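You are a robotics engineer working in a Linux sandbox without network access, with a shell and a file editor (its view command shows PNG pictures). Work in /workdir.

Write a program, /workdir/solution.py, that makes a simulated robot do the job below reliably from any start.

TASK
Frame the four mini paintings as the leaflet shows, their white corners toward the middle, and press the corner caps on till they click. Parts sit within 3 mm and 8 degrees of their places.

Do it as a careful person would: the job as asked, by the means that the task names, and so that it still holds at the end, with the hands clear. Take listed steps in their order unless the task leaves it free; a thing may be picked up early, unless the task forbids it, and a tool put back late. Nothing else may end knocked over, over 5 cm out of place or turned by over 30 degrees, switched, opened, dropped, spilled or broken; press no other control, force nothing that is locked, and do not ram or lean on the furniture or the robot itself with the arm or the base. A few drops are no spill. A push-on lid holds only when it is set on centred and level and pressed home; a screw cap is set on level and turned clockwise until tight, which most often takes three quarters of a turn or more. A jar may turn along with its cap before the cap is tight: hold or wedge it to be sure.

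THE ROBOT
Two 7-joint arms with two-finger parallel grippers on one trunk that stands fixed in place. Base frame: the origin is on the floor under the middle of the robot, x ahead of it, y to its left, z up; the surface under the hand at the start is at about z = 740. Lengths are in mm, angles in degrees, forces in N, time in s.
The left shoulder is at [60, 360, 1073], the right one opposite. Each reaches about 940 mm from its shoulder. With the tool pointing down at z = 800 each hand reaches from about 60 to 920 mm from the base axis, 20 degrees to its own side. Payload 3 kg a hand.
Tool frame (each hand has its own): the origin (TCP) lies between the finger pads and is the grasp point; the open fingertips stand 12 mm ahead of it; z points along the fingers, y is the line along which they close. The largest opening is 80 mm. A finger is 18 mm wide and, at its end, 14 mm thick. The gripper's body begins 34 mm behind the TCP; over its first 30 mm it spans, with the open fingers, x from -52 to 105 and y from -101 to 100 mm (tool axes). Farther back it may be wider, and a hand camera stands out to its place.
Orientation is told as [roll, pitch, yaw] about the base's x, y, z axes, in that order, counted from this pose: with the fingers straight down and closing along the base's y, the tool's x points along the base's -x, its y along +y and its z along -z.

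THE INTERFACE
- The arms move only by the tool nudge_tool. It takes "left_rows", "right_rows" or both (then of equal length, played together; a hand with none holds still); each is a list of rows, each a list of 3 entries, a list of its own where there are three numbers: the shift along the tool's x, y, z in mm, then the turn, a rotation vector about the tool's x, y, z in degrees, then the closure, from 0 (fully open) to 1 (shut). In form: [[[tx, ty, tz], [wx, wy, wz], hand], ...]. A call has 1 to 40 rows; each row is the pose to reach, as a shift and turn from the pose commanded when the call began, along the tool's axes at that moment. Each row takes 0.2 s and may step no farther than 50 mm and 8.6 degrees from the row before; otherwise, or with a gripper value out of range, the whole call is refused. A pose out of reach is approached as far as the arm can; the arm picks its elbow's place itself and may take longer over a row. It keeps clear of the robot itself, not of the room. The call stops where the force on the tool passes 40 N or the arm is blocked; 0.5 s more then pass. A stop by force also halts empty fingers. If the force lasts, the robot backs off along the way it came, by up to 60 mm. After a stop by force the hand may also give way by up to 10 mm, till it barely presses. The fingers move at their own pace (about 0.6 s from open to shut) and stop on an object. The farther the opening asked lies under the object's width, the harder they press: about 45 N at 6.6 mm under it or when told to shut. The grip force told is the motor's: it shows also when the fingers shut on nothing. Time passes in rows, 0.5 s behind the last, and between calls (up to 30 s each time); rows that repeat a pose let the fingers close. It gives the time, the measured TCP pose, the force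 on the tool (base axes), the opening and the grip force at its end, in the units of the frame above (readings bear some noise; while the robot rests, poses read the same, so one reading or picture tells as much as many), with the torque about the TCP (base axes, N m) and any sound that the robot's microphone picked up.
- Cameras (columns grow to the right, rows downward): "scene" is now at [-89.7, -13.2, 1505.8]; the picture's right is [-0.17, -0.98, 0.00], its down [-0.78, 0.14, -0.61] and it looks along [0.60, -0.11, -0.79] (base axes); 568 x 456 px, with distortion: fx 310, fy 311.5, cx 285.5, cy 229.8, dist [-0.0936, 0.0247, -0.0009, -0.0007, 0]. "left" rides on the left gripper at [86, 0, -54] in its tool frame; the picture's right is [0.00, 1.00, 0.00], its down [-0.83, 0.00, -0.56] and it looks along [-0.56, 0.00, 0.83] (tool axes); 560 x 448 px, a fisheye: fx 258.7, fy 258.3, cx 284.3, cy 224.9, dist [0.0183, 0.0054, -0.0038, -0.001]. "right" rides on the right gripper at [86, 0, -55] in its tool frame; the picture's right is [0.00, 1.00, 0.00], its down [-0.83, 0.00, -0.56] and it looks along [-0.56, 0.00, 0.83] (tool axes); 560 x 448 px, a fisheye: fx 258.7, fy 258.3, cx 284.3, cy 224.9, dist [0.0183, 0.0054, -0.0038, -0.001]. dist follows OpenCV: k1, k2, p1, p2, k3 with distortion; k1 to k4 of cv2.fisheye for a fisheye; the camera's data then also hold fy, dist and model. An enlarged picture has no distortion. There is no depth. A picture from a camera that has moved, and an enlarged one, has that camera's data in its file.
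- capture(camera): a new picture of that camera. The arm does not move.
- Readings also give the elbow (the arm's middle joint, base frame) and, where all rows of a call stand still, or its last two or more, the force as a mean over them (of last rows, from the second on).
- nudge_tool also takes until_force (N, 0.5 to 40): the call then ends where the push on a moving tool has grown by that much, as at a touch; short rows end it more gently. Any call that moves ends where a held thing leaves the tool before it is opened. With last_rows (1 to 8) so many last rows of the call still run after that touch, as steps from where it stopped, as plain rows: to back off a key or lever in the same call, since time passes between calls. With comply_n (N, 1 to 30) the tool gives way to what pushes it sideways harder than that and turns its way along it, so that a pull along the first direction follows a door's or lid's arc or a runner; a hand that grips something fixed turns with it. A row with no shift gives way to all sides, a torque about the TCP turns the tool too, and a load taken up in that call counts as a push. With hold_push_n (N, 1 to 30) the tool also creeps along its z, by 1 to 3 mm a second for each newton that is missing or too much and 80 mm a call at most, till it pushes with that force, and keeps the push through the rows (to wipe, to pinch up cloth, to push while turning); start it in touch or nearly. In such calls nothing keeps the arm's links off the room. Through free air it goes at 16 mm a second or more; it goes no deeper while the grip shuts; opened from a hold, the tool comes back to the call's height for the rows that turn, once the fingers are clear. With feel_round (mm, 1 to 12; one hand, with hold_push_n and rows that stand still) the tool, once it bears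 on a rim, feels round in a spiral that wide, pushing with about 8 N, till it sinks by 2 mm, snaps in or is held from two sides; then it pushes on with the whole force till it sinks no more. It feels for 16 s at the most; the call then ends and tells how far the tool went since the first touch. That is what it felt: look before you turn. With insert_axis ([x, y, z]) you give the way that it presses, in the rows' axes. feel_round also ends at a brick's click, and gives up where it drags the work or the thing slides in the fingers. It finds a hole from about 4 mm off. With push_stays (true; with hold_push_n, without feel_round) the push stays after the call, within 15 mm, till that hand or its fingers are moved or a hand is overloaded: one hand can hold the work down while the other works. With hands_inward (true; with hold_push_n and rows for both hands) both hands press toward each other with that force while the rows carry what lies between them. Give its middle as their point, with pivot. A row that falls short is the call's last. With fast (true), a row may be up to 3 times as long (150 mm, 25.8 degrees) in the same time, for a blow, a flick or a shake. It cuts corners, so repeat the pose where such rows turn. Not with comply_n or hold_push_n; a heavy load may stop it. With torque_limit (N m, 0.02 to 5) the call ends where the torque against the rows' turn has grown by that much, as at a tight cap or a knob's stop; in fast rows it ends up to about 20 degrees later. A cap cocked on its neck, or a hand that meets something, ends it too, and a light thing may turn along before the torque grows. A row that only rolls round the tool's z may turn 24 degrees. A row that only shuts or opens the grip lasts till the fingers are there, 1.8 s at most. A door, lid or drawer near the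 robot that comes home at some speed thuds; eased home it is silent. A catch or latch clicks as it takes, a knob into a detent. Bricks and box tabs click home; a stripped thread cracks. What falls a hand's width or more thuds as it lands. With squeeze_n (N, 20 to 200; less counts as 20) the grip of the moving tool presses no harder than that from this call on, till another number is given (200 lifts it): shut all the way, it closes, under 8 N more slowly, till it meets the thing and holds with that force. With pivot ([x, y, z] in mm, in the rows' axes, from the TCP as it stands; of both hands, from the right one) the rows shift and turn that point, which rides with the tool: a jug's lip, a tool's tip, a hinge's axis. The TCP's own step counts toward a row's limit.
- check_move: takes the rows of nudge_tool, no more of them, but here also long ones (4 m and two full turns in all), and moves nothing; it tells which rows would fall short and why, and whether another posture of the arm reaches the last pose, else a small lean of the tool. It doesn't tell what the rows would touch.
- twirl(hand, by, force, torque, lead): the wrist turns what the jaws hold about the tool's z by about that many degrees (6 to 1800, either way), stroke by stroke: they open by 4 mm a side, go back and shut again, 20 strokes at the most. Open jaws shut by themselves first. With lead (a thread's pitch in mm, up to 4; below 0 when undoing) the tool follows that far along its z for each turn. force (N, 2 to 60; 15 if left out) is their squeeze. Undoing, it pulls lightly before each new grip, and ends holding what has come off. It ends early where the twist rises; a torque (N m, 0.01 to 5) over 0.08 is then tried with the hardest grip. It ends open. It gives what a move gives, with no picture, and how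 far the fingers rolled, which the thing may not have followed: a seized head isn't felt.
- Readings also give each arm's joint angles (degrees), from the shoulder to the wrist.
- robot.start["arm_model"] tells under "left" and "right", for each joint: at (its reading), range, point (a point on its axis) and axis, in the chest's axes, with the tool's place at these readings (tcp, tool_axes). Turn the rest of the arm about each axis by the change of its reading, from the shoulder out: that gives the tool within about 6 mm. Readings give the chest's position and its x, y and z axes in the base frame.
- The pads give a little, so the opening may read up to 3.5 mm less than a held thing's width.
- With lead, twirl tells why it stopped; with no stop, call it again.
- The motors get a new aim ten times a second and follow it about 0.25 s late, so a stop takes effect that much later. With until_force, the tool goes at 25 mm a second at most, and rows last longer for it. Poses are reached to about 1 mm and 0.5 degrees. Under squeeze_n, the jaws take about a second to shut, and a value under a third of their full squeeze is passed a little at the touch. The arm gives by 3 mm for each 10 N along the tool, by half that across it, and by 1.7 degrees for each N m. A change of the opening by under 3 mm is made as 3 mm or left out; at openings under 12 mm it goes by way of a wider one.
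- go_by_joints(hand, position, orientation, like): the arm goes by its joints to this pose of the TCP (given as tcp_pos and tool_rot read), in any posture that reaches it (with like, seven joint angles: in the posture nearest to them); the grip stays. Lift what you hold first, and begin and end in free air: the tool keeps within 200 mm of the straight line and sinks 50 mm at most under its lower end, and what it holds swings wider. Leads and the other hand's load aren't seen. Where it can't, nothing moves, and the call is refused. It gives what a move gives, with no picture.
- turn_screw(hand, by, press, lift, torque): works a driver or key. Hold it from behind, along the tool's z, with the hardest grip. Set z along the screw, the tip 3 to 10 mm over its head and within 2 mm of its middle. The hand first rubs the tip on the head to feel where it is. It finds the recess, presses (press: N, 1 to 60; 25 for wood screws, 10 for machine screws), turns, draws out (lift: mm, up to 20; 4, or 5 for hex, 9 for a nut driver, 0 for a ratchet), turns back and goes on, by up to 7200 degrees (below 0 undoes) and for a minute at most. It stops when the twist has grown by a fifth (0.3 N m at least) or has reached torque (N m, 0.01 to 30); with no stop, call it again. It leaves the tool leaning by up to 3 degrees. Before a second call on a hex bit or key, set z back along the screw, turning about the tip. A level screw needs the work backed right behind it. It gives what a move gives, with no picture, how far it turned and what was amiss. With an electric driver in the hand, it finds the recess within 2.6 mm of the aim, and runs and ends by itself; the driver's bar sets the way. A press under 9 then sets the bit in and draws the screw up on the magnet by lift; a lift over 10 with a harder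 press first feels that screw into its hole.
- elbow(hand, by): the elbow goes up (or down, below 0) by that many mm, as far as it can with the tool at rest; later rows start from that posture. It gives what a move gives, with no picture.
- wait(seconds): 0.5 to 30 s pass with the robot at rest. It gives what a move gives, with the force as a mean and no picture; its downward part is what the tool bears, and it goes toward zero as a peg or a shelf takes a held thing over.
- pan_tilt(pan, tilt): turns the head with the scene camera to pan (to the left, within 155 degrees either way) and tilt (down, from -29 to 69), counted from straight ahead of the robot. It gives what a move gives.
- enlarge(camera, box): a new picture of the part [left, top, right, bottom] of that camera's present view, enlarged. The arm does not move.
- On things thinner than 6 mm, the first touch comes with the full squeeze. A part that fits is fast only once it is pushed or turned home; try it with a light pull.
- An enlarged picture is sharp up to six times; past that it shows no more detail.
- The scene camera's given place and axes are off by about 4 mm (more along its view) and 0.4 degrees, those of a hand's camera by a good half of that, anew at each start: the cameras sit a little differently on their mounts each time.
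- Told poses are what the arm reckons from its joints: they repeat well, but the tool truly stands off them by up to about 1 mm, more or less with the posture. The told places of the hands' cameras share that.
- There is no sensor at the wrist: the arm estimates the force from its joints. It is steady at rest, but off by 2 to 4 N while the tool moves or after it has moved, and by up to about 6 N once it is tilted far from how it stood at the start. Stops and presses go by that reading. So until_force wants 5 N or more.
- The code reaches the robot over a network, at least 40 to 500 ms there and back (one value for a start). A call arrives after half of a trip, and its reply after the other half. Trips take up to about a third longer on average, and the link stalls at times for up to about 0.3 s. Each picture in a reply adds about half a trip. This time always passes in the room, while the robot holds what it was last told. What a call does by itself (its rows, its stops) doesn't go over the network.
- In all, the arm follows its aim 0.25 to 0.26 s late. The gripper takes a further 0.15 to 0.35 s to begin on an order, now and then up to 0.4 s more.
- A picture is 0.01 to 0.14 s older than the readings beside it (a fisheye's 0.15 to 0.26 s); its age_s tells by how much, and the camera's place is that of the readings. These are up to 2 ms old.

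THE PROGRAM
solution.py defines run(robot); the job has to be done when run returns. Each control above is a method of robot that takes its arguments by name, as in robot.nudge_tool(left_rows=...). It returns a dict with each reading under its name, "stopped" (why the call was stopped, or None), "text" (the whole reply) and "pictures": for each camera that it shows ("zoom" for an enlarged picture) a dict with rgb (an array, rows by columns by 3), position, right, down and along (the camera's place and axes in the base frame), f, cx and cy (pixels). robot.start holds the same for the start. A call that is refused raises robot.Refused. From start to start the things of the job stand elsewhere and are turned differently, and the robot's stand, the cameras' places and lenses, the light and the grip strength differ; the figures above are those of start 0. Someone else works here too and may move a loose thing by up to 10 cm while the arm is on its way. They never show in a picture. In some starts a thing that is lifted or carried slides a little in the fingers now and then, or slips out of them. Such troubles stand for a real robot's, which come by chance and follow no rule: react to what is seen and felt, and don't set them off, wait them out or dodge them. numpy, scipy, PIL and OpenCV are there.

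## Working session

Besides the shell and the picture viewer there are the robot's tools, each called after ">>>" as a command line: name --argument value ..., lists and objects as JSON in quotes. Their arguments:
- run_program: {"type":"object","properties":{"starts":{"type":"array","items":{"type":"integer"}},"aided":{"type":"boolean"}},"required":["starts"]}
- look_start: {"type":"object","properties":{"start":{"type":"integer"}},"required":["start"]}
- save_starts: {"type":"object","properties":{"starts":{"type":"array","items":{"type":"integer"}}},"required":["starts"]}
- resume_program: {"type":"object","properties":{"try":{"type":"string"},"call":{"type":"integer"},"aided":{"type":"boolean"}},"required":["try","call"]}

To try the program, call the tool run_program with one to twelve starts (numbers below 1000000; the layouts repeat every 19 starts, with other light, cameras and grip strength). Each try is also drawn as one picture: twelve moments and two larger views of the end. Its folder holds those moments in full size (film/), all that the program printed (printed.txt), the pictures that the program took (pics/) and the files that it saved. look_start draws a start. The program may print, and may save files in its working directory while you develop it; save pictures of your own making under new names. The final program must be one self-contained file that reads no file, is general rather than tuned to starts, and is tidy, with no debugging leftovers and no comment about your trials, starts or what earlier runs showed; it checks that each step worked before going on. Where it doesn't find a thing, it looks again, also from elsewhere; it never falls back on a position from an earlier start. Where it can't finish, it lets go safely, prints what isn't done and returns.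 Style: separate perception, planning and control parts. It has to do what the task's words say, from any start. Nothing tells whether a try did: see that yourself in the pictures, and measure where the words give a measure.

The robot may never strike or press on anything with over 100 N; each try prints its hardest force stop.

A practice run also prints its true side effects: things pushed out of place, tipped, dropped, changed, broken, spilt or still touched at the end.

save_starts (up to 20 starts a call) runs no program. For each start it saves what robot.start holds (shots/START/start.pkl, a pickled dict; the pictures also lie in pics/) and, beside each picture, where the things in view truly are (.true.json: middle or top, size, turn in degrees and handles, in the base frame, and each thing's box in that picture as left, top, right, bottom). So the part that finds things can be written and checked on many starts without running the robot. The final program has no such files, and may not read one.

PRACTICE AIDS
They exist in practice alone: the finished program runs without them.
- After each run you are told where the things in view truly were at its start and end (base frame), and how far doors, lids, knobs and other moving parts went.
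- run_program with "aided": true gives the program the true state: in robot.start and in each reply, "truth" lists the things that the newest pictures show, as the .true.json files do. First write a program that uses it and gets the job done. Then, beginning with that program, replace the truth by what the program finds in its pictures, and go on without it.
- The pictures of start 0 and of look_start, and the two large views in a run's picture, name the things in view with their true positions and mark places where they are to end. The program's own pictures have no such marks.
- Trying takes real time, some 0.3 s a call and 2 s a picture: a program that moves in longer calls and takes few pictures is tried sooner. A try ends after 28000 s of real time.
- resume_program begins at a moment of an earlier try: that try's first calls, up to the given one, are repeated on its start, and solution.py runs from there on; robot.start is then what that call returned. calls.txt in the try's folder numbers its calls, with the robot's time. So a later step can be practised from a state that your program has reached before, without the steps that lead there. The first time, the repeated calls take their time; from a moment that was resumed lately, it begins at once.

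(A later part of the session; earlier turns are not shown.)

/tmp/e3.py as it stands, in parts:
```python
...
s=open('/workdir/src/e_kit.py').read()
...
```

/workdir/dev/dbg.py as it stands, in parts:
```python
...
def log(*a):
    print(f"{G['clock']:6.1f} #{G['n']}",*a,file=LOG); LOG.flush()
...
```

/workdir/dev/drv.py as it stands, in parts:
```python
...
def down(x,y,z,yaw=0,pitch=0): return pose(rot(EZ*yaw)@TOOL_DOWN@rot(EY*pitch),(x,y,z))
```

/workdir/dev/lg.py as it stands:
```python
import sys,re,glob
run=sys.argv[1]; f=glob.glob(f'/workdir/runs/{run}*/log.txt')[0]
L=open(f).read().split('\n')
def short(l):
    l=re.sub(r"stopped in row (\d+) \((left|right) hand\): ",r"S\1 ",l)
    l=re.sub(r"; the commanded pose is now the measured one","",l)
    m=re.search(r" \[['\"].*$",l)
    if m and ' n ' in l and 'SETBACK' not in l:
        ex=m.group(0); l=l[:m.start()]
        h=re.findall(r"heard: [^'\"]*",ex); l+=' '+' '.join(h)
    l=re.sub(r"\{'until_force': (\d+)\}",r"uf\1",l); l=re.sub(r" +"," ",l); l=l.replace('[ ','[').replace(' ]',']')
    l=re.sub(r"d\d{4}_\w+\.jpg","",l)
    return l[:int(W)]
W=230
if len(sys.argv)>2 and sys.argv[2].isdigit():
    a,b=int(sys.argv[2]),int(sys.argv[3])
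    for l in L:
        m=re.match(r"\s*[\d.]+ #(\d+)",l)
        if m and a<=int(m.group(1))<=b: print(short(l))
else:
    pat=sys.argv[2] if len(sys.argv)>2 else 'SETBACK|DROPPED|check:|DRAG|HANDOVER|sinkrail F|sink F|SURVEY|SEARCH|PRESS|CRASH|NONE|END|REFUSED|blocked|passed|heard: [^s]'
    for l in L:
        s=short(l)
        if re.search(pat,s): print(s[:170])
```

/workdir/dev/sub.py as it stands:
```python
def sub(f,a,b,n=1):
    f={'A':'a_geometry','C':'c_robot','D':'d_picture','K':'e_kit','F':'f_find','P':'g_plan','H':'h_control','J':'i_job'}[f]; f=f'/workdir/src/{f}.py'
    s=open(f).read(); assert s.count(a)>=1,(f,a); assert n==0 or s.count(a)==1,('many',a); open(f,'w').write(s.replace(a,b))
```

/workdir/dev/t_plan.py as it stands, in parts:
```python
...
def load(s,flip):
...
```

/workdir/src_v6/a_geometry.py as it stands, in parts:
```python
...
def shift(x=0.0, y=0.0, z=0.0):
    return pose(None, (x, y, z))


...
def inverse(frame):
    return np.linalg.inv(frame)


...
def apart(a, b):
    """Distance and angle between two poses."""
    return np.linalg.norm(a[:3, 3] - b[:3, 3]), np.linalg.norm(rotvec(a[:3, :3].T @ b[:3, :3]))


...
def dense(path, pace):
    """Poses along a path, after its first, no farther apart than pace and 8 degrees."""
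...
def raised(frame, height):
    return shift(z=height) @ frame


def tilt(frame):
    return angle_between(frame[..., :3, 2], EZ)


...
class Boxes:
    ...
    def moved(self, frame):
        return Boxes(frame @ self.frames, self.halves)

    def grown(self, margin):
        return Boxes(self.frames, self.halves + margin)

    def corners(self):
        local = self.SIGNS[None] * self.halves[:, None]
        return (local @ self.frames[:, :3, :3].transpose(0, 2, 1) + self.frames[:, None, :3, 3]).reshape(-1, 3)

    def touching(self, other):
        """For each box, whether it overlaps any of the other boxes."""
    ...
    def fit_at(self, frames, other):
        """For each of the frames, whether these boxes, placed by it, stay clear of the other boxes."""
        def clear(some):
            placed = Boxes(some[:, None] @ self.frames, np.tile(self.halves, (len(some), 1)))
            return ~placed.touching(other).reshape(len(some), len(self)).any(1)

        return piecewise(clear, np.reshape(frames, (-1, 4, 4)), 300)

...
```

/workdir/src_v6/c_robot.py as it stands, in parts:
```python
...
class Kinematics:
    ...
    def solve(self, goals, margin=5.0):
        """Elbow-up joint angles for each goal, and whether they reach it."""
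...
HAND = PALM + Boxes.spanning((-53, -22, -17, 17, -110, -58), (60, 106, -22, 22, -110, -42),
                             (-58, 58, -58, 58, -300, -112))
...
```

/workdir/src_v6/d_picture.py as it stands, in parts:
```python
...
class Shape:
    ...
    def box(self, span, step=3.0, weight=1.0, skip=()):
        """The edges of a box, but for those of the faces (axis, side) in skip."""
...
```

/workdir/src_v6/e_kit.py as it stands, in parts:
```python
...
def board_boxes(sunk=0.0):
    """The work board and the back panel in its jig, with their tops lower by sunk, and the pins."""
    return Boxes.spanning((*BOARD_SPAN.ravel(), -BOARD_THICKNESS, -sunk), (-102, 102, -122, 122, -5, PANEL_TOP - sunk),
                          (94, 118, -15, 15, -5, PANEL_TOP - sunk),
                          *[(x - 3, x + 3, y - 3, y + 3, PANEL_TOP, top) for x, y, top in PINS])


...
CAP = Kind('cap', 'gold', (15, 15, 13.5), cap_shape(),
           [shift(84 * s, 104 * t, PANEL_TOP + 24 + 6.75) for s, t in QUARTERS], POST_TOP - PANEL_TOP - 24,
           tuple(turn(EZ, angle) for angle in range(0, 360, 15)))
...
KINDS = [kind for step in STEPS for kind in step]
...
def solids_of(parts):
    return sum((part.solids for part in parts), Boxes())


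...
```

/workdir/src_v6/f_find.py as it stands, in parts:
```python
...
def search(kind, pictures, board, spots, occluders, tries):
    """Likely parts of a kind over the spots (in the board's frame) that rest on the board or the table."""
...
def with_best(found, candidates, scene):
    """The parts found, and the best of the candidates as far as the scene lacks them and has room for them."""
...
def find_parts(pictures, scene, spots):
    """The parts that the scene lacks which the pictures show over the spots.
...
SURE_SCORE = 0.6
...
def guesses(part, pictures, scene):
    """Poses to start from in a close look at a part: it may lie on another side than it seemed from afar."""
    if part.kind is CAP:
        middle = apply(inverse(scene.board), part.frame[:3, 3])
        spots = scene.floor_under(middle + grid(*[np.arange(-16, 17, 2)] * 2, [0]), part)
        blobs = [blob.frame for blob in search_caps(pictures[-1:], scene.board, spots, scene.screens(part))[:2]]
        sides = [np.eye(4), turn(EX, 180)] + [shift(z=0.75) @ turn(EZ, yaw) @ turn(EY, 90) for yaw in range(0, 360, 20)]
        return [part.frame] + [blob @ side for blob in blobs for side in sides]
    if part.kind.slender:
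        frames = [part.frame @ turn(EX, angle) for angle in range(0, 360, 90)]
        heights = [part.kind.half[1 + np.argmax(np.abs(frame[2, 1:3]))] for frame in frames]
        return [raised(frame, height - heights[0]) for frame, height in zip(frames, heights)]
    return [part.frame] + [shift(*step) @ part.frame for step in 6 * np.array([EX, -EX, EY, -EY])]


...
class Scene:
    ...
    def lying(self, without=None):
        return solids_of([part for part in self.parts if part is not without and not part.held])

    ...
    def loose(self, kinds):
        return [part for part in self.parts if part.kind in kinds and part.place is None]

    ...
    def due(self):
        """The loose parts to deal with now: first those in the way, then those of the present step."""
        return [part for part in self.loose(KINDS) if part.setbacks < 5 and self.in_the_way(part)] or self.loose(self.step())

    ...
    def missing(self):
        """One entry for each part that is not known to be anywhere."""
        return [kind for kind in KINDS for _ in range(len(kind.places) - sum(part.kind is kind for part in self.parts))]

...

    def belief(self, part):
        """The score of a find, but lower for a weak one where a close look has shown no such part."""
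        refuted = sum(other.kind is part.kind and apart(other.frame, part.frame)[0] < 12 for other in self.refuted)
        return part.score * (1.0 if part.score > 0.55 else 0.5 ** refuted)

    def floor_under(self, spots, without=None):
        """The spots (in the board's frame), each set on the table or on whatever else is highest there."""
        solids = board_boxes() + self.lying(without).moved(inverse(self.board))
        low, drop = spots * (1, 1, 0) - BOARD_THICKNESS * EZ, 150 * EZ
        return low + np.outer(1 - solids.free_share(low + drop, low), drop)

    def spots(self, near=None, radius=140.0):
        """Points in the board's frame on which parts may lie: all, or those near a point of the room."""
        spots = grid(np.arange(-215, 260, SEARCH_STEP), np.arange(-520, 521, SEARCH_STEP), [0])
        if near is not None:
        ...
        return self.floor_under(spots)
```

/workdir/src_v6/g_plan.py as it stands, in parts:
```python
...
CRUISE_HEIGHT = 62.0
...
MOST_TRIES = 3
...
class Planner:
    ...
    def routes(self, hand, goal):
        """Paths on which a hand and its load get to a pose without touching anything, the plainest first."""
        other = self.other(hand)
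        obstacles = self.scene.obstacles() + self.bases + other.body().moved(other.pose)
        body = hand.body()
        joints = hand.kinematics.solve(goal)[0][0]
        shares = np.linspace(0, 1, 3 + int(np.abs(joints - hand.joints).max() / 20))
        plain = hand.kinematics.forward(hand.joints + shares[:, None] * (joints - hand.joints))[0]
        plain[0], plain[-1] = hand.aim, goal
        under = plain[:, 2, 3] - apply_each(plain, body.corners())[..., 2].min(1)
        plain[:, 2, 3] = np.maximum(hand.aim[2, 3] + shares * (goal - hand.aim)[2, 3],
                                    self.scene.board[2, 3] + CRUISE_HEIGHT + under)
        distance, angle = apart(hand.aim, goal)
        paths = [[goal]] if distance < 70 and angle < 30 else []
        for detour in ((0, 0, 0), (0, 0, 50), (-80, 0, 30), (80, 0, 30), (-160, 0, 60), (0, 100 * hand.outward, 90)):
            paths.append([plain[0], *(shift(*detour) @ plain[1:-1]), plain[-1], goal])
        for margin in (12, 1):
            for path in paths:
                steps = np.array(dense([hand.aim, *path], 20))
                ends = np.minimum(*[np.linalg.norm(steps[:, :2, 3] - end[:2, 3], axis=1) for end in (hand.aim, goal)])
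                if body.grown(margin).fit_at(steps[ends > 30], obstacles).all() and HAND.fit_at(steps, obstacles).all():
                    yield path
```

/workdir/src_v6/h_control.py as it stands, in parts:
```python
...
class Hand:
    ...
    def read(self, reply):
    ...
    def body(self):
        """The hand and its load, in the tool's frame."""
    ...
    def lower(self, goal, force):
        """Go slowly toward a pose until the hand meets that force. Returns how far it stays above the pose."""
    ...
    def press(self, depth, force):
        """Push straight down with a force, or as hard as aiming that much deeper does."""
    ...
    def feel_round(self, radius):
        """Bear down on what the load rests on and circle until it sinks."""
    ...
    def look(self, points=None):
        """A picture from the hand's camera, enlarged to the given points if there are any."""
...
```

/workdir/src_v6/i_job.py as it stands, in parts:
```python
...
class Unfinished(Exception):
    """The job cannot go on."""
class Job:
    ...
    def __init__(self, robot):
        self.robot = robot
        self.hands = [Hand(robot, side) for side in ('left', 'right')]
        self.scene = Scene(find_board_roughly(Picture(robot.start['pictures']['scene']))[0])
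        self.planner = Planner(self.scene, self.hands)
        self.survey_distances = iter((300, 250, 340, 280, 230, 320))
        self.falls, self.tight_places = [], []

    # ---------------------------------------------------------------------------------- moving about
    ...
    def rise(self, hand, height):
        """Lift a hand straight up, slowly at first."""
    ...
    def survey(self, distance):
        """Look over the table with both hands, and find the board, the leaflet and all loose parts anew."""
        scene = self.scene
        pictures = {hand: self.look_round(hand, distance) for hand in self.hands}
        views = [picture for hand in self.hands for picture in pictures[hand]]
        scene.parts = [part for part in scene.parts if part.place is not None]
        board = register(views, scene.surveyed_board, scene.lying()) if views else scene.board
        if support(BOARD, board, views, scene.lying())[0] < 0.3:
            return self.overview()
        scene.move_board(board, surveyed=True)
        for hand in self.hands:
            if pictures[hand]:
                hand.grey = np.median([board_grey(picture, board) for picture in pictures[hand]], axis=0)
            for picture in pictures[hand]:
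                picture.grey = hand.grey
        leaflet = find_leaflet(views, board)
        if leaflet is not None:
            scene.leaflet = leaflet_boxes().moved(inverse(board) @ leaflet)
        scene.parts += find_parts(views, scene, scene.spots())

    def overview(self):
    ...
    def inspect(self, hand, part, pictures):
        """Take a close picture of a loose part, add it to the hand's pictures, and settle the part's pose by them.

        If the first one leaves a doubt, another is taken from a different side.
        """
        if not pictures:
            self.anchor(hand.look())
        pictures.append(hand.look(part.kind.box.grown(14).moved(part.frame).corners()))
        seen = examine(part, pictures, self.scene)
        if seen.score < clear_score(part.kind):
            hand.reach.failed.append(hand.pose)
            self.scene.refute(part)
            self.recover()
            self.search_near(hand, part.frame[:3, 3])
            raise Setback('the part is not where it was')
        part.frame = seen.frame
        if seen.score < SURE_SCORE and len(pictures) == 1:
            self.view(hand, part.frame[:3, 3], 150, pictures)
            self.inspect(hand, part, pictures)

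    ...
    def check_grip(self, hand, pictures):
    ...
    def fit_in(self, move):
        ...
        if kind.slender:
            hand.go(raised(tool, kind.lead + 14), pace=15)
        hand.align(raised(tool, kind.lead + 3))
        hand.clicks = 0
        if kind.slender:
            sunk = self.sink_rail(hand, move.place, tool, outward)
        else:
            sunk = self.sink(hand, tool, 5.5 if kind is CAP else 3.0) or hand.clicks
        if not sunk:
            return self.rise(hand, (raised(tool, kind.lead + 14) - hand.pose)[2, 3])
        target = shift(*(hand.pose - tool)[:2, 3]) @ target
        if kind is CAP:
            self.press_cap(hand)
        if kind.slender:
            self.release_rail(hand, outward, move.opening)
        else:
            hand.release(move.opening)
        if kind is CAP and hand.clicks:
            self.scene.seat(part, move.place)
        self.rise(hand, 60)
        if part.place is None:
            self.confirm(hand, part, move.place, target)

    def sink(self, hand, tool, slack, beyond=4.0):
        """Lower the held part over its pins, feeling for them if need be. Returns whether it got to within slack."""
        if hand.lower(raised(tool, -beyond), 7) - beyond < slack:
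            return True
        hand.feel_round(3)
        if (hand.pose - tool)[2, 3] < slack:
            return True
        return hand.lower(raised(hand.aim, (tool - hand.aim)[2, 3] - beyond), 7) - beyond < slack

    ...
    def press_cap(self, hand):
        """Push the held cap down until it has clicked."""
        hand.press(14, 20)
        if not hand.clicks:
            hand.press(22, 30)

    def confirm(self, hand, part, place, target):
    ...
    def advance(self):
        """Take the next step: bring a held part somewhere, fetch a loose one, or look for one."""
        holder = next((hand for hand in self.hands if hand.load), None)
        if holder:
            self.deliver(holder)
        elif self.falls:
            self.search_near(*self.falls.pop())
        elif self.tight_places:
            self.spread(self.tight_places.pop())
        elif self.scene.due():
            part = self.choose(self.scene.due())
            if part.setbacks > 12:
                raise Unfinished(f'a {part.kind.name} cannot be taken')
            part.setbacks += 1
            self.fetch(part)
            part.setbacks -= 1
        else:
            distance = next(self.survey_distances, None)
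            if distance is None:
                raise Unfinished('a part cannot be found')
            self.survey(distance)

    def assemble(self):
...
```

```bash
cd /workdir; python3 dev/lg.py 024_start133 508 524 | cut -c1-190; cat > dev/capstat.py <<'E'
import glob,re
for f in sorted(glob.glob('/workdir/runs/02[2-9]*/log.txt')):
    L=open(f).read().split('\n'); out=[]
    for i,l in enumerate(L):
        if re.search(r'next . .* w15/15 .* fit',l):
            seg=[]
            for m in L[i+1:i+24]:
                if 'FETCH' in m or ' next ' in m: break
                seg.append(m)
            t=' '.join(seg)
            g=re.search(r'grip (\S+) slid (\[.*?\])',t); p=re.search(r'post (\S+) (\[.*?\])',t); s=re.search(r'sink (True|False) (\[.*?\])',t)
            sb=re.search(r'sight board (\[.*?\]) target (\[.*?\])',t)
            n=re.search(r'#(\d+)',l).group(1)
            out.append(f"  #{n} {re.search(r'next (.*?) r0',l).group(1) if ' r0' in l else '':14s} g{g.group(1) if g else '-'} p{p.group(1) if p else '-'}{re.sub(' +',' ',p.group(2)) if p else ''} {('sink '+s.group(1)[0]+re.sub(' +',' ',s.group(2))) if s else ''} {'FEEL' if 'feel_round' in t else ''} {'uf30' if 'until_force\': 30' in t else ''} {'HOME' if 'PRESS HOME' in t else ''} {'SETBACK' if 'SETBACK' in t else ''} {'snap' if 'snap' in t else 'NOSNAP'}")
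    print(f.split('/')[-2]); print('\n'.join(out))
E
python3 dev/capstat.py
```

```text
 744.2 #508 l n 10 to [439.1 211.4 772.6] err [0.5 -0.4 -0.1] 0.2 F [1.5, -1.4, 0.4] gap 34.9 q [6 19 10 152 -21 10 37] uf8 
 745.6 #509 l n 1 to [439.1 211.4 772.6] err [0.3 -0.4 -0.1] 0.2 F [1.8, -2.1, -0.3] gap 13.9 q [6 19 10 152 -21 10 37] {'squeeze_n': 30} 
 747.3 #510 l n 5 to [439.4 211. 802.5] err [-0.1 0.3 -0.3] 0.2 F [0.9, -1.4, -1.4] gap 13.9 q [2 13 16 154 -16 14 33] 
 747.3 #510 next l c0.3 p-0 r0 w15/15 g[0.5 0. 7.6] fit [84. 104. 39.8] y0 t0
 750.6 #512 l n 11 to [585. 24.8 825.7] err [0.1 -0.8 -0.] 0.3 F [1.4, -1.9, -1.0] gap 13.9 q [14 35 19 110 -18 38 44] 
 750.6 #514 grip 0.64 slid [-0.4 -0.1 -0.3] [-0. -0.2 -0.] 
 750.6 #514 post 0.75 [0.3 0.1 -0.] 
 750.6 #514 sight board [1.2 -0.8 0.4] target [1.8 -0.8 0.] sup 0.58 
 753.1 #515 l n 2 to [586.6 24.1 814.5] err [-1.3 -0.1 -0.8] 0.3 F [0.1, -0.1, -0.4] gap 13.9 q [15 36 18 110 -18 37 44] 
 754.2 #516 l n 2 to [586.6 24.1 814.5] err [0.7 -0.4 0.4] 0.2 F [0.6, -2.6, -0.7] gap 13.9 q [14 37 19 109 -18 38 44] 
 755.4 #517 l n 2 to [586.6 24.1 814.5] err [0.6 -0.4 0.4] 0.2 F [0.6, -2.7, -0.7] gap 13.9 q [14 37 19 109 -18 38 44] 
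 756.7 #518 l n 7 to [586.6 24.1 799.5] err [1. -0.3 13.6] 0.2 F [1.9, 0.6, -0.2] gap 13.9 q [14 37 18 109 -18 38 44] uf7 S3 TOUCH 
 761.6 #519 l n 3 to [587.6 23.8 813.1] err [2.5 0.5 -6.8] 0.3 F [0.6, 0.1, 0.2] gap 13.8 q [15 38 18 108 -18 38 44] {'hold_push_n': 10, 'feel_round': 3} S3 it sank and bears again, or is he
 761.6 #519 sink True [3.5 0.2 2.8]
 763.8 #520 l n 6 to [590.1 24.3 792.3] err [1.7 0.1 11.7] 0.5 F [4.8, -0.7, 0.2] gap 14.1 q [15 38 18 108 -18 37 44] uf20 S6 TOUCH 
 766.0 #521 l n 9 to [591.8 24.4 782.] err [0.2 0. 21.6] 0.3 F [2.0, -0.2, 0.6] gap 14.1 q [15 38 18 108 -18 37 43] uf30 S7 TOUCH 
 767.5 #522 l n 1 to [592. 24.4 803.6] err [-1.2 -0.5 -0.2] 0.5 F [1.8, -0.2, 4.0] gap 27.0 q [15 38 18 108 -18 37 44] 
 769.4 #523 l n 6 to [590.8 23.9 863.4] err [-1.5 -0.4 -0.5] 0.6 F [1.1, -0.7, -2.8] gap 27.0 q [14 31 20 109 -15 43 42] 
 769.4 #524 seated 0.44 [0. 0.3 2.8] [-0.1 0.3 0.]  
 769.4 #524 SETBACK the part does not sit on its place ['advance', 'deliver', 'fit_in', 'confirm']
022_start100
  #448 l c0.2 p-0     g0.40 p0.78[-0. 0.1 0. ] sink T[0.7 0. 0.3]     snap
  #471 l c0.3 p0      g0.71 p0.75[0.2 0. 0. ] sink T[0.2 0. 0.5]     snap
  #495 l c0.1 p0      g0.47 p0.79[ 0.1 0.3 -0. ] sink T[ 0.4 -0.3 1.1]     snap
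  #516 l c0.5 p0      g0.68 p0.76[0.3 0.1 0. ] sink T[-0.3 -0. 3.3]  uf30 HOME  snap
022_start105
  #430 r c0.2 p0      g0.50 p0.78[0.1 0.4 0. ] sink T[-0.9 -0.1 1. ] FEEL    snap
  #452 r c0.1 p5      g0.53 p0.75[ 0. 0.1 -0. ] sink T[ 0.2 -0.1 -0.2]     snap
  #473 r c1.0 p5      g0.78 p0.81[ 0.2 -0.1 -0. ] sink T[-1.2 0.3 1.3] FEEL    snap
  #512 r c0.2 p0      g0.72 p0.83[0.2 3.6 0. ] sink T[ 0.1 -0.1 2.5]     snap
022_start111
  #386 l c1.0 p5      g0.78 p0.74[0.2 0.1 0. ] sink T[-0.9 -0.1 0.4] FEEL    snap
  #411 l c0.1 p-0     g0.49 p0.78[0.2 0.2 0. ] sink T[0.1 0. 1.2]     snap
  #435 l c0.3 p0      g0.59 p0.80[ 0.2 0.2 -0. ] sink T[-0. -0.1 1.3]     snap
  #493 r c0.3 p-0     g0.74 p0.78[0.6 0.3 0. ] sink T[0. 0.1 1.9]     snap
022_start113
  #417 r c0.2 p0      g0.50 p0.75[0.2 0.2 0. ] sink T[0.5 0.1 0.3]     snap
  #439 r c0.4 p0      g0.43 p0.69[-0. 0.1 0. ] sink T[0.4 0. 5.2]  uf30 HOME  snap
  #486 r c0.5 p0      g0.67 p0.84[-0.1 2.1 0. ] sink T[0.5 0.1 1.3]     snap
  #536 l c0.6 p-0     g0.54 p0.80[ 0.4 -0.6 0. ] sink T[ 0.4 -0.3 0.9]     snap
023_start114

023_start115
  #378 r c0.2 p-0     g0.67 p0.48[-0. 3.1 0. ] sink T[-0.1 -1.3 1.1] FEEL uf30 HOME  snap
  #409 r c0.2 p0      g0.60 p0.51[ 0.2 1.8 -0. ] sink T[-0. 2.9 -0.4] FEEL uf30 HOME  snap
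  #452 r c0.3 p5      g0.59 p0.83[0.1 2.6 0. ] sink T[ 0.2 -0.5 3. ]  uf30 HOME  snap
  #485 l c0.6 p-0     g0.60 p0.77[ 0.2 -0.6 -0. ] sink T[-0.6 1.7 -0.4] FEEL    snap
023_start116
  #389 r c0.2 p-0     g0.51 p0.75[0.4 0.5 0. ] sink T[0.4 0.3 0.8]     snap
  #413 r c0.1 p-0     g0.48 p0.75[0.2 0.2 0. ] sink T[ 0.1 0.3 -0.5]     snap
  #435 r c0.6 p10     g0.73 p0.85[0.3 0.1 0. ] sink T[-0.2 -0. 1.9]     snap
  #496 l c0.4 p-0     g0.61 p0.82[ 0.2 -0.2 -0. ] sink T[0. 0.1 2.1]     snap
023_start117

023_start118

023_start120
  #367 r c0.1 p0      g0.60 p0.81[ 0.1 0.4 -0. ] sink T[0.5 0.3 1.7]     snap
  #389 r c0.4 p-0     g0.55 p0.79[ 0.2 0.1 -0. ] sink T[0.7 0.1 0.6]     snap
  #431 r c0.5 p0      g0.67 p0.84[1. 1.6 0. ] sink T[-0.7 -1.9 2.8] FEEL    snap
  #454 l c0.4 p0      g0.70 p0.76[ 0.9 0.3 -0. ] sink T[-1. 0.2 2.3] FEEL uf30 HOME  snap
023_start121
  #393 l c0.2 p-5     g0.52 p0.73[-0. 0.1 -0. ] sink T[ 0.3 -0.2 0.9]     snap
  #416 l c0.3 p5      g0.80 p0.81[ 0.1 -0.1 -0. ] sink T[0.4 1.1 1.9] FEEL    snap
  #443 r c0.2 p-0     g0.68 p0.81[-0. 0.1 0. ] sink T[ 0.5 -0.2 1.4]     snap
  #508 r c0.5 p5      g0.74 p0.42[-0.2 2.2 -0. ] sink T[-0.5 5.3 0.2] FEEL    snap
023_start122
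  #436 r c0.2 p-0     g0.71 p0.79[0.1 3.3 0. ] sink T[ 0.2 -0.3 2.6]     snap
  #468 r c0.3 p0      g0.45 p0.77[0.3 0.2 0. ] sink T[ 0. -0. 0.1]     snap
  #492 l c0.4 p-0     g0.62 p0.70[0. 0.1 0. ] sink T[ 0. -0.6 1.9]     snap
  #537 r c0.5 p-0     g0.63 p0.79[0.2 0.3 0. ] sink T[-0.5 0.2 2.6]     snap
024_start119
  #422 l c0.2 p0      g0.50 p0.79[0.7 0.1 0. ] sink T[ 0.1 -0.7 1.1]     snap
  #444 l c0.3 p-0     g0.76 p0.80[0.4 0. 0. ] sink T[ 0.5 -0.3 1.8]     snap
  #466 l c0.1 p0      g0.51 p0.82[-0.1 0. 0. ] sink T[ 0.2 -0.7 1.6]     snap
  #489 l c0.5 p0      g0.68 p0.79[ 1. 0.2 -0. ] sink T[-0.4 -0.3 2.6] FEEL    snap
024_start123
  #413 r c0.2 p-0     g0.52 p0.79[0.2 0.1 0. ] sink T[ 0.6 0. -0.8]     snap
  #435 r c0.3 p5      g0.52 p0.81[ 0. 0.2 -0. ] sink T[0.2 0.3 1.9]     snap
  #457 r c0.3 p0      g0.67 p0.80[ 0.4 0.2 -0. ] sink T[-0.7 0.1 0.8] FEEL    snap
  #478 r c0.5 p0      g0.71 p0.80[0.4 0.2 0. ] sink T[0.1 0.4 1.3]     snap
024_start125
  #382 r c0.1 p-0     g0.68 p0.82[-0.1 0.1 0. ] sink T[ 0.7 -0.3 1.2]     snap
  #404 r c0.2 p0      g0.73 p0.79[-0.1 0. 0. ] sink T[0.6 0.8 2.9]     snap
  #426 r c0.1 p-5     g0.60 p0.83[-0. 2.4 0. ] sink T[ 0.1 -3.1 1.5] FEEL    snap
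  #450 r c0.6 p-10    g0.70 p0.78[0.1 0.1 0. ] sink T[-0.3 0. 0.5] FEEL    snap
024_start126
  #380 r c0.1 p0      g0.47 p0.79[0.1 0.5 0. ] sink T[0.7 0.2 1. ]     snap
  #402 r c0.3 p0      g0.68 p0.79[0.6 0.3 0. ] sink T[-2. 0.3 4.2] FEEL    snap
  #428 l c0.2 p-0     g0.75 p0.76[ 0.1 -0.1 0. ] sink T[ 0.1 -0.5 -0.3]     snap
  #472 r c0.4 p-0     g0.65 p0.87[0. 2.8 0. ] sink T[ 0.2 -0.7 1.2] FEEL    snap
024_start127
  #403 l c0.1 p-0     g0.69 p0.80[-0.7 2. 0. ] sink T[ 0.4 -0.1 2.2]     snap
  #424 l c0.3 p5      g0.52 p0.83[2.4 0.1 0. ] sink T[-1.3 0.4 -1.2] FEEL    snap
  #448 l c0.8 p-6     g0.66 p0.68[0.1 0. 0. ] sink T[1. 2.6 2.2] FEEL    snap
  #526 l c0.5 p0      g0.59 p0.71[0.3 2.6 0. ] sink T[ 0.1 -0.1 1.6]     snap
024_start128
  #772 r c0.2 p-0     g0.67 p0.72[-0.1 0.2 0. ] sink T[0.8 0.2 2.7]     snap
  #848 r c0.7 p-5     g0.67 p0.85[-0.2 0.1 -0. ] sink T[-0.5 0.5 0.2] FEEL    snap
  #912 r c0.3 p-0     g0.67 p0.83[0. 1.9 0. ] sink T[ 0. -3.4 1.6] FEEL    snap
  #972 r c0.5 p0      g0.76 p0.83[-0.2 3.4 0. ] sink T[0.3 0.1 1.5]     snap
024_start129
  #415 r c0.1 p0      g0.64 p0.69[-0.1 0.2 0. ] sink T[1.1 0.1 2.6]     snap
  #437 r c0.2 p0      g0.71 p0.77[-0.2 0.1 0. ]      NOSNAP
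  #441 r c0.1 p0      g0.79 p0.70[-0.1 0. 0. ] sink T[0.4 0.5 1.6]     snap
  #465 r c0.3 p-0     g0.59 p0.77[-0. 2.7 0. ] sink T[ 0.5 -0.1 1.7]     snap
  #487 r c0.9 p5      g0.57 p0.65[0.1 0.1 0. ] sink T[0.6 0.3 1.7]     snap
024_start131

024_start132
  #460 r c0.2 p0      g0.51 p0.77[ 0.1 0.4 -0. ] sink T[ 1.3 -0.2 -1.7] FEEL    snap
  #485 r c0.4 p0      g0.49 p0.76[0.1 0. 0. ] sink T[1. 0.3 0.2]     snap
  #525 r c0.5 p0      g0.55 p0.81[ 0. 0.2 -0. ] sink T[-0.1 -0.3 4.8]  uf30  SETBACK NOSNAP
  #650 r c0.5 p0      g0.65 p0.81[ 0.1 0.3 -0. ] sink T[ 0.5 1.6 -1.4] FEEL uf30 HOME  snap
  #720 l c0.6 p0      g0.52 p0.80[ 0. -0.2 0. ] sink T[ 0.1 -0.3 1.1]     snap
024_start133
  #419 l c0.1 p0      g0.45 p0.67[-0.2 -0.4 0. ] sink T[0.2 1. 0.7] FEEL    snap
  #442 l c0.2 p0      g0.76 p0.71[-0.1 -0.1 0. ] sink T[0.1 0.3 0.7] FEEL    snap
  #467 l c0.3 p-0     g0.68 p0.74[ 0. -0. 0.] sink T[ 0. -0. 2.6]     snap
  #510 l c0.3 p-0     g0.64 p0.75[ 0.3 0.1 -0. ] sink T[3.5 0.2 2.8] FEEL uf30  SETBACK NOSNAP
  #576 l c0.2 p0      g0.70 p0.74[ 0.3 0.1 -0. ] sink T[-0.6 -0.3 3.5]  uf30 HOME  snap
024_start136
  #422 r c0.2 p0      g0.45 p0.71[ 7.2 -0.1 0. ]      NOSNAP
  #426 r c0.1 p-0     g0.46 p0.64[ 7.5 -0.1 -0. ]      NOSNAP
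  #430 r c0.1 p-0     g0.45 p0.75[ 2.9 0.4 -0. ] sink T[-2.5 0.5 1.7] FEEL    snap
  #454 r c0.3 p5      g0.58 p0.73[ 0. 0.1 -0. ] sink T[ 0.6 0.3 -0.9]     snap
  #476 r c0.7 p-5     g0.63 p0.86[0. 1.4 0. ] sink T[ 0.2 -0.1 1.9]     snap
  #555 l c0.5 p5      g0.73 p0.75[ 0.6 -0.8 0. ] sink T[-0.2 0.5 1.2] FEEL    snap
024_start137
  #387 r c0.1 p-0     g0.46 p0.78[0.1 0.1 0. ] sink T[-0.9 -0.2 1.1] FEEL    snap
  #412 r c0.3 p0      g0.65 p0.77[ 0.3 0.2 -0. ] sink T[-3.3 -0.2 3.3] FEEL    snap
  #439 l c0.2 p-0     g0.45 p0.76[0.3 0.1 0. ] sink T[ 0.4 -0.3 1. ]     snap
  #504 l c0.5 p-0     g0.74 p0.73[ 0.3 0.1 -0. ] sink T[ 0. -0.2 0.4] FEEL    snap
```

```bash
cd /workdir; ls runs/024_start132 | grep -E "05(2[5-9]|3|4)"; ls runs/024_start133 | grep -E "05(1|2)"; sed -n 1,120p src/e_kit.py
```

```text
d0053_sight.jpg
d0529_post.jpg
d0529_sight.jpg
d0538_seat.jpg
d0543_ex.jpg
d0546_ex.jpg
p0053_grip.pkl
p0529_grip.pkl
p0529_post.pkl
p0538_seat.pkl
p0539_state.pkl
p0543_ex.pkl
p0543_exs.pkl
p0546_ex.pkl
p0546_exs.pkl
p0546_noplan.pkl
p0547_noplan.pkl
p0547_state.pkl
d0514_post.jpg
d0514_sight.jpg
d0524_seat.jpg
d0529_ex.jpg
p0052_state.pkl
p0514_grip.pkl
p0514_post.pkl
p0524_seat.pkl
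p0525_state.pkl
p0529_ex.pkl
p0529_exs.pkl


# ======================================================================================
# The kit and its leaflet. The board's frame lies on top of the work board, under the
# middle of the back panel, with x toward the panel's hanger.
# ======================================================================================

BOARD_THICKNESS = 18.0
BOARD_SPAN = np.array([[-175.0, 145.0], [-360.0, 360.0]])
PANEL_TOP, PEG_TOP, POST_TOP = 9.0, 21.0, 41.0
LAP_LENGTH = 18.5
LEAFLET_LEAN = 20.5
QUARTERS = ((1, 1), (1, -1), (-1, 1), (-1, -1))
PINS = [(s * x, t * y, top) for s, t in QUARTERS
        for x, y, top in ((84, 104, POST_TOP), (34, 30, PEG_TOP), (34, 58, PEG_TOP))]
ACROSS = turn(EZ, -90)


def board_shape():
    """The work board with the back panel in its jig."""
    shape = Shape()
    for s in (-1, 1):
        shape.line((s * 93.9, -70 if s < 0 else 20, PANEL_TOP), (s * 93.9, 70, PANEL_TOP), EZ, step=6)
        shape.line((BOARD_SPAN[0, (s + 1) // 2], -355, 0), (BOARD_SPAN[0, (s + 1) // 2], 355, 0), EZ, step=12)
        shape.line((-170, s * 360, 0), (140, s * 360, 0), EZ, step=12)
    for s, t in QUARTERS:
        shape.line((s * 93.9, t * 75, PANEL_TOP), (s * 93.9, t * 110, PANEL_TOP), EZ, step=5)
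        shape.line((s * 90, t * 114, PANEL_TOP), (0, t * 114, PANEL_TOP), EZ, step=6)
        shape.line((s * 101.7, t * 76, 7.4), (s * 101.7, t * 120, 7.4), EZ, step=5)
        shape.line((s * 94, t * 121.7, 7.4), (0, t * 121.7, 7.4), EZ, step=6)
    for x, y, top in PINS:
        shape.lathe(x, y, 3.0, np.arange(PANEL_TOP + 1.5, top - 1.5, 2.5))
        shape.circle((x, y, top - 1.2), 3.0, 1, rim=True)
    return shape


def post_tip_shape():
    """What shows of a corner post above the rails, from the middle of its top."""
    shape = Shape()
    shape.lathe(0, 0, 3.0, np.linspace(-6.5, -2, 8))
    shape.circle((0, 0, -1.2), 3.0, 1, rim=True, count=20)
    shape.circle((0, 0, 0), 1.8, 1, count=14)
    return shape


def board_boxes(sunk=0.0):
    """The work board and the back panel in its jig, with their tops lower by sunk, and the pins."""
    return Boxes.spanning((*BOARD_SPAN.ravel(), -BOARD_THICKNESS, -sunk), (-102, 102, -122, 122, -5, PANEL_TOP - sunk),
                          (94, 118, -15, 15, -5, PANEL_TOP - sunk),
                          *[(x - 3, x + 3, y - 3, y + 3, PANEL_TOP, top) for x, y, top in PINS])


def fittings_boxes():
    """What is of wood or brass on the bare board: the jig, the hanger and the pins."""
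    return Boxes.spanning(*[(*sorted((s * 93, s * 103)), -123, 123, 0, 8) for s in (-1, 1)],
                          *[(-103, 103, *sorted((s * 113, s * 123)), 0, 8) for s in (-1, 1)],
                          (93, 119, -16, 16, 0, PANEL_TOP),
                          *[(x - 3.5, x + 3.5, y - 3.5, y + 3.5, PANEL_TOP, top) for x, y, top in PINS])


def spacer_shape():
    span = (-26, 26, -16, 16, -10, 10)
    shape = Shape(Boxes.spanning(span))
    shape.box(span, step=2.5)
    for s, t in QUARTERS:
        shape.hole((s * 14, 0, t * 10), 3.5, t)
    return shape


def painting_shape():
    span = (-35, 35, -25, 25, -8, 8)
    shape = Shape(Boxes.spanning(span))
    shape.box(span, step=2.5)
    return shape


def rail_shape(length, laps):
    """A rail whose half laps are at its top (laps = 1) or its bottom (laps = -1)."""
    end, shoulder = length / 2, length / 2 - LAP_LENGTH
    whole, short = (-end, end, -9, 9, *sorted((0, 12 * laps))), (-shoulder, shoulder, -9, 9, *sorted((0, -12 * laps)))
    shape = Shape(Boxes.spanning(whole, short, (-shoulder, shoulder, -9, 9, -2, 2)))
    shape.box(whole, step=4, weight=0.6, skip=[(2, int(laps < 0))])
    shape.box(short, step=4, weight=0.6, skip=[(2, int(laps > 0))])
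    for s, t in QUARTERS:
        shape.line((s * shoulder, t * 9, 0), (s * end, t * 9, 0), -laps * EZ, t * EY)
        shape.line((s * end, t * 9, 0), (s * end, 0, 0), -laps * EZ, s * EX)
        shape.hole((s * (end - 9), 0, 6 * (laps + t)), 3.8, t)
    return shape


def cap_shape():
    shape = Shape()
    shape.circle((0, 0, -6.75), 7.5, -1, rim=True, count=28)
    shape.circle((0, 0, 4.35), 7.5, 1, rim=True, count=28)
    shape.hole((0, 0, -6.75), 3.3, -1)
    shape.lathe(0, 0, 7.5, np.linspace(-5.8, 3.4, 7))
    radii = np.linspace(0.8, 6.8, 9)
    shape.lathe(0, 0, radii, np.sqrt(12.9 ** 2 - radii ** 2) - 6.15, np.degrees(np.arccos(radii / 12.9)))
    return shape


@dataclass(eq=False)
class Kind:
    """A kind of part. Its frame lies in its middle, with x along it and z up in the finished frame."""

    name: str
    tint: str
    size: tuple
    shape: Shape
    places: list
    lead: float
    symmetries: tuple = (np.eye(4), turn(EZ, 180))
    white_corner: tuple = None

    def __post_init__(self):
        self.half = np.array(self.size) / 2
        self.box = Boxes(np.eye(4), self.half)
        self.solids = self.shape.solids if len(self.shape.solids) else self.box
        self.slender = self.size[0] > 100
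```

```bash
cd /workdir; python3 -c "
import cv2,numpy as np
fs=['runs/024_start132/d0529_post.jpg','runs/024_start132/d0538_seat.jpg','runs/024_start133/d0514_post.jpg','runs/024_start133/d0524_seat.jpg']
im=[cv2.resize(cv2.imread(f),(480,440)) for f in fs]
cv2.imwrite('v/capfail.png',np.vstack([np.hstack(im[:2]),np.hstack(im[2:])]))"
```

```text
(no output)
```

View /workdir/v/capfail.png

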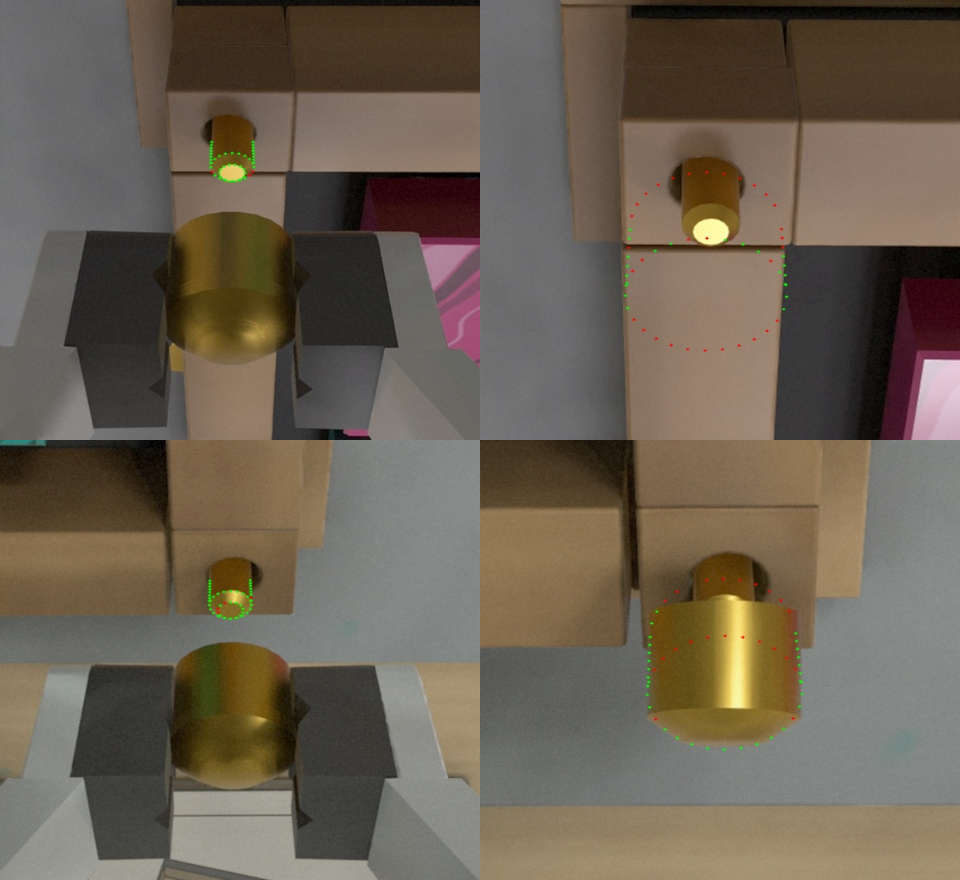

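```bash
cd /workdir; cat dev/sub.py; cat > /tmp/ed1.py <<'E'
exec(open('/workdir/dev/sub.py').read())
# A: a route begins by rising out of whatever the hand may be too near to
sub('P','''        body = hand.body()
        joints = hand.kinematics.solve(goal)[0][0]
''','''        body = hand.body()
        lifted = np.array([raised(hand.aim, height) for height in range(0, 161, 20)])
        start = lifted[np.argmax(HAND.fit_at(lifted, obstacles))]
        joints = hand.kinematics.solve(goal)[0][0]
''')
sub('P','''        plain[0], plain[-1] = hand.aim, goal
''','''        plain[0], plain[-1] = start, goal
''')
sub('P','''np.maximum(hand.aim[2, 3] + shares * (goal - hand.aim)[2, 3],
                                    self.scene.board[2, 3] + CRUISE_HEIGHT + under)
        distance, angle = apart(hand.aim, goal)
''','''np.maximum(start[2, 3] + shares * (goal - start)[2, 3], self.scene.board[2, 3] + CRUISE_HEIGHT + under)
        distance, angle = apart(start, goal)
''')
sub('P','''                steps = np.array(dense([hand.aim, *path], 20))
                ends = np.minimum(*[np.linalg.norm(steps[:, :2, 3] - end[:2, 3], axis=1) for end in (hand.aim, goal)])
''','''                steps = np.array(dense([start, *path], 20))
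                ends = np.minimum(*[np.linalg.norm(steps[:, :2, 3] - end[:2, 3], axis=1) for end in (start, goal)])
''')
sub('P','''        """Paths on which a hand and its load get to a pose without touching anything, the plainest first."""
''','''        """Paths on which a hand and its load get to a pose without touching anything, the plainest first.

        A hand that stands where something may be first rises out of there.
        """
''')
# B: nothing rests on a cap; a part seen where another of its kind was believed is that part
sub('F','''    def floor_under(self, spots, without=None):
        """The spots (in the board's frame), each set on the table or on whatever else is highest there."""
        solids = board_boxes() + self.lying(without).moved(inverse(self.board))
''','''    def floor_under(self, spots):
        """The spots (in the board's frame), each set on the table or on the highest thing there that could bear a part."""
        bearers = [part for part in self.parts if part.kind is not CAP and not part.held]
        solids = board_boxes() + solids_of(bearers).moved(inverse(self.board))
''')
sub('F','''[0]), part)
        blobs''','''[0]))
        blobs''')
sub('F','''    def belief(self, part):''','''    def relocate(self, part, frame):
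        """Take a loose part to be at frame. Another of its kind that was thought to be there is the same one."""
        part.frame = frame
        for other in self.loose([part.kind]):
            if other is not part and part.solids.grown(-4).touching(other.solids).any():
                self.parts.remove(other)

    def belief(self, part):''')
sub('J','''        part.frame = seen.frame
        if seen.score < SURE_SCORE''','''        self.scene.relocate(part, seen.frame)
        if seen.score < SURE_SCORE''')
# C, D: survey again when something has gone missing or a place is blocked
sub('J','''        self.survey_distances = iter((300, 250, 340, 280, 230, 320))
        self.falls, self.tight_places = [], []
''','''        self.survey_distances = [300, 250, 340, 280, 230, 320, 260, 300, 240]
        self.falls, self.tight_places = [], []
        self.unfound, self.blocked = 0, False
''')
sub('J','''        scene.parts = [part for part in scene.parts if part.place is not None]
        board = register''','''        earlier, scene.parts = scene.loose(KINDS), [part for part in scene.parts if part.place is not None]
        board = register''')
sub('J','''        scene.parts += find_parts(views, scene, scene.spots())
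''','''        scene.parts += with_best(find_parts(views, scene, scene.spots()), earlier, scene)
        self.unfound, self.blocked = len(scene.missing()), False

    def in_doubt(self):
        """Whether a part has gone missing since the last survey, or something unknown keeps one from its place."""
        return len(self.scene.missing()) > self.unfound or self.blocked
''')
sub('J','''        elif self.scene.due():
''','''        elif self.survey_distances and (self.in_doubt() or not self.scene.due()):
            self.survey(self.survey_distances.pop(0))
        elif self.scene.due():
''')
sub('J','''            distance = next(self.survey_distances, None)
            if distance is None:
                raise Unfinished('a part cannot be found')
            self.survey(distance)
''','''            raise Unfinished('a part cannot be found')
''')
# E: caps
sub('J','''        if not sunk:
            return self.rise(hand, (raised(tool, kind.lead + 14) - hand.pose)[2, 3])
        target = shift(*(hand.pose - tool)[:2, 3]) @ target
        if kind is CAP:
            self.press_cap(hand)
''','''        target = shift(*(hand.pose - tool)[:2, 3]) @ target
        if not sunk or kind is CAP and not self.press_cap(hand):
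            self.blocked = load.tries >= MOST_TRIES and not self.tight_places
            return self.rise(hand, (raised(tool, kind.lead + 14) - hand.pose)[2, 3])
''')
sub('J','''        if hand.lower(raised(tool, -beyond), 7) - beyond < slack:
            return True
        hand.feel_round(3)''','''        if hand.lower(raised(tool, -beyond), 7) - beyond < min(slack, 3.5) or hand.clicks:
            return True
        hand.feel_round(3)''')
sub('J','''        """Push the held cap down until it has clicked."""
        hand.press(14, 20)
        if not hand.clicks:
            hand.press(22, 30)
''','''        """Push the held cap down. Returns whether it may be let go: it has clicked, or at least is still upright."""
        cap = hand.load.part
        hand.press(14, 20)
        if not hand.clicks:
            hand.press(22, 30)
        if not hand.clicks:
            self.check_grip(hand, [hand.look(), hand.look(CAP.box.grown(10).moved(cap.frame).corners())])
        return hand.clicks or tilt(cap.frame) < 15
''')
E
python3 /tmp/ed1.py; grep -n "floor_under" src/*.py dev/dbg.py; cat build.sh; grep -n "def \|wrap" dev/dbg.py | head -70
```

```text
def sub(f,a,b,n=1):
    f={'A':'a_geometry','C':'c_robot','D':'d_picture','K':'e_kit','F':'f_find','P':'g_plan','H':'h_control','J':'i_job'}[f]; f=f'/workdir/src/{f}.py'
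    s=open(f).read(); assert s.count(a)>=1,(f,a); assert n==0 or s.count(a)==1,('many',a); open(f,'w').write(s.replace(a,b))
src/f_find.py:483:        spots = scene.floor_under(middle + grid(*[np.arange(-16, 17, 2)] * 2, [0]))
src/f_find.py:649:    def floor_under(self, spots):
src/f_find.py:661:        return self.floor_under(spots)
#!/bin/sh
cd /workdir; cat src/a_geometry.py src/c_robot.py src/d_picture.py src/e_kit.py src/f_find.py src/g_plan.py src/h_control.py src/i_job.py "$@" > solution.py
6:def log(*a):
9:    def __init__(s,r): s._r=r; s.start=r.start; s.Refused=r.Refused
10:    def __getattr__(s,name):
12:        def g(**kw):
23:def play(self,path,**kw):
29:def draw(pic,items,gamma=0.7):
36:def keep(name,pic,items=()):
38:def dump(name,obj):
40:def bare(p): return dict(frame=p.frame,rgb=p.rgb.astype(np.uint8),focal=p.focal,centre=p.centre,model=p.model,dist=p.dist,blinds=(p.blinds.frames,p.blinds.halves),grey=p.grey)
41:def bx(b): return (b.frames,b.halves)
42:def where(frame):
45:def near_truth(frame):
50:def wrap(owner,name,after=None,before=None):
52:    def g(*a,**k):
59:def _sb(self,*a):
62:def show_move(m):
66:def state():
71:wrap(Planner,'first_move',lambda r,s,p:(log('  first',show_move(r)),r is None and dump('noplan',state())))
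72:wrap(Planner,'next_move',lambda r,s,h:log('  next',show_move(r)))
73:wrap(Job,'fetch',before=lambda s,p:(log('FETCH',p.kind.name,where(p.frame)),dump('state',state())))
74:wrap(Job,'survey',lambda r,s,*a:[log('board',s.scene.board[:3,3],round(heading(s.scene.board),2),'mounts',[(inverse(h.told_mount)@h.mount)[:3,3] for h in s.hands])],before=lambda s,*a:log('SURVEY',a))
75:def _fp(r,pics,sc,spots):
78:wrap(M,'find_parts',_fp)
79:def _ex(r,part,pics,sc):
83:wrap(M,'examine',_ex)
84:def _mg(r,kind,tool,grip,pics):
88:wrap(M,'measure_grip',_mg)
89:def _fpo(r,tip,pics,occ): log('  post',f'{r[1]:.2f}',(r[0]-tip)[:3,3],keep('post',pics[-1],[(POST_TIP,r[0],occ)])); G['post']=(POST_TIP,r[0],occ); dump('post',(tip,[bare(p) for p in pics],bx(occ)))
90:wrap(M,'find_post',_fpo)
91:def _sp0(s,h,end): G['b0']=s.scene.board; G['post']=None
92:def _sp(r,s,h,end):
95:wrap(Job,'sight_place',_sp,_sp0)
96:def _fs(r,part,target,pics,sc):
100:wrap(M,'find_seated',_fs)
101:wrap(Job,'sink',lambda r,s,h,t,*a:log('  sink',r,(h.pose-t)[:3,3]))
102:wrap(Job,'sink_rail',lambda r,s,h,pl,t,*a:log('  sinkrail',r,(h.pose-t)[:3,3]))
103:wrap(Job,'drag',before=lambda *a:log('DRAG'))
104:wrap(Scene,'seat',lambda r,s,p,*a:log('PLACED',p.kind.name,where(p.frame)))
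105:wrap(Job,'spread',before=lambda *a:log('SPREAD'))
106:def _lim(s):
108:wrap(Job,'advance',before=_lim)
109:wrap(Job,'press_home',before=lambda *a:log('PRESS HOME'))
110:wrap(Job,'hand_over',before=lambda *a:log('HANDOVER'))
111:wrap(Job,'set_down',before=lambda *a:log('SETDOWN'))
112:wrap(Job,'search_near',before=lambda *a:log('SEARCH NEAR'))
113:def _b0(s,h,*a): G['b0']=G['job'].scene.board
114:wrap(Job,'anchor',lambda r,s,p:log('  anchor',(s.scene.board-G['b0'])[:3,3]),_b0)
115:def run(robot):
```

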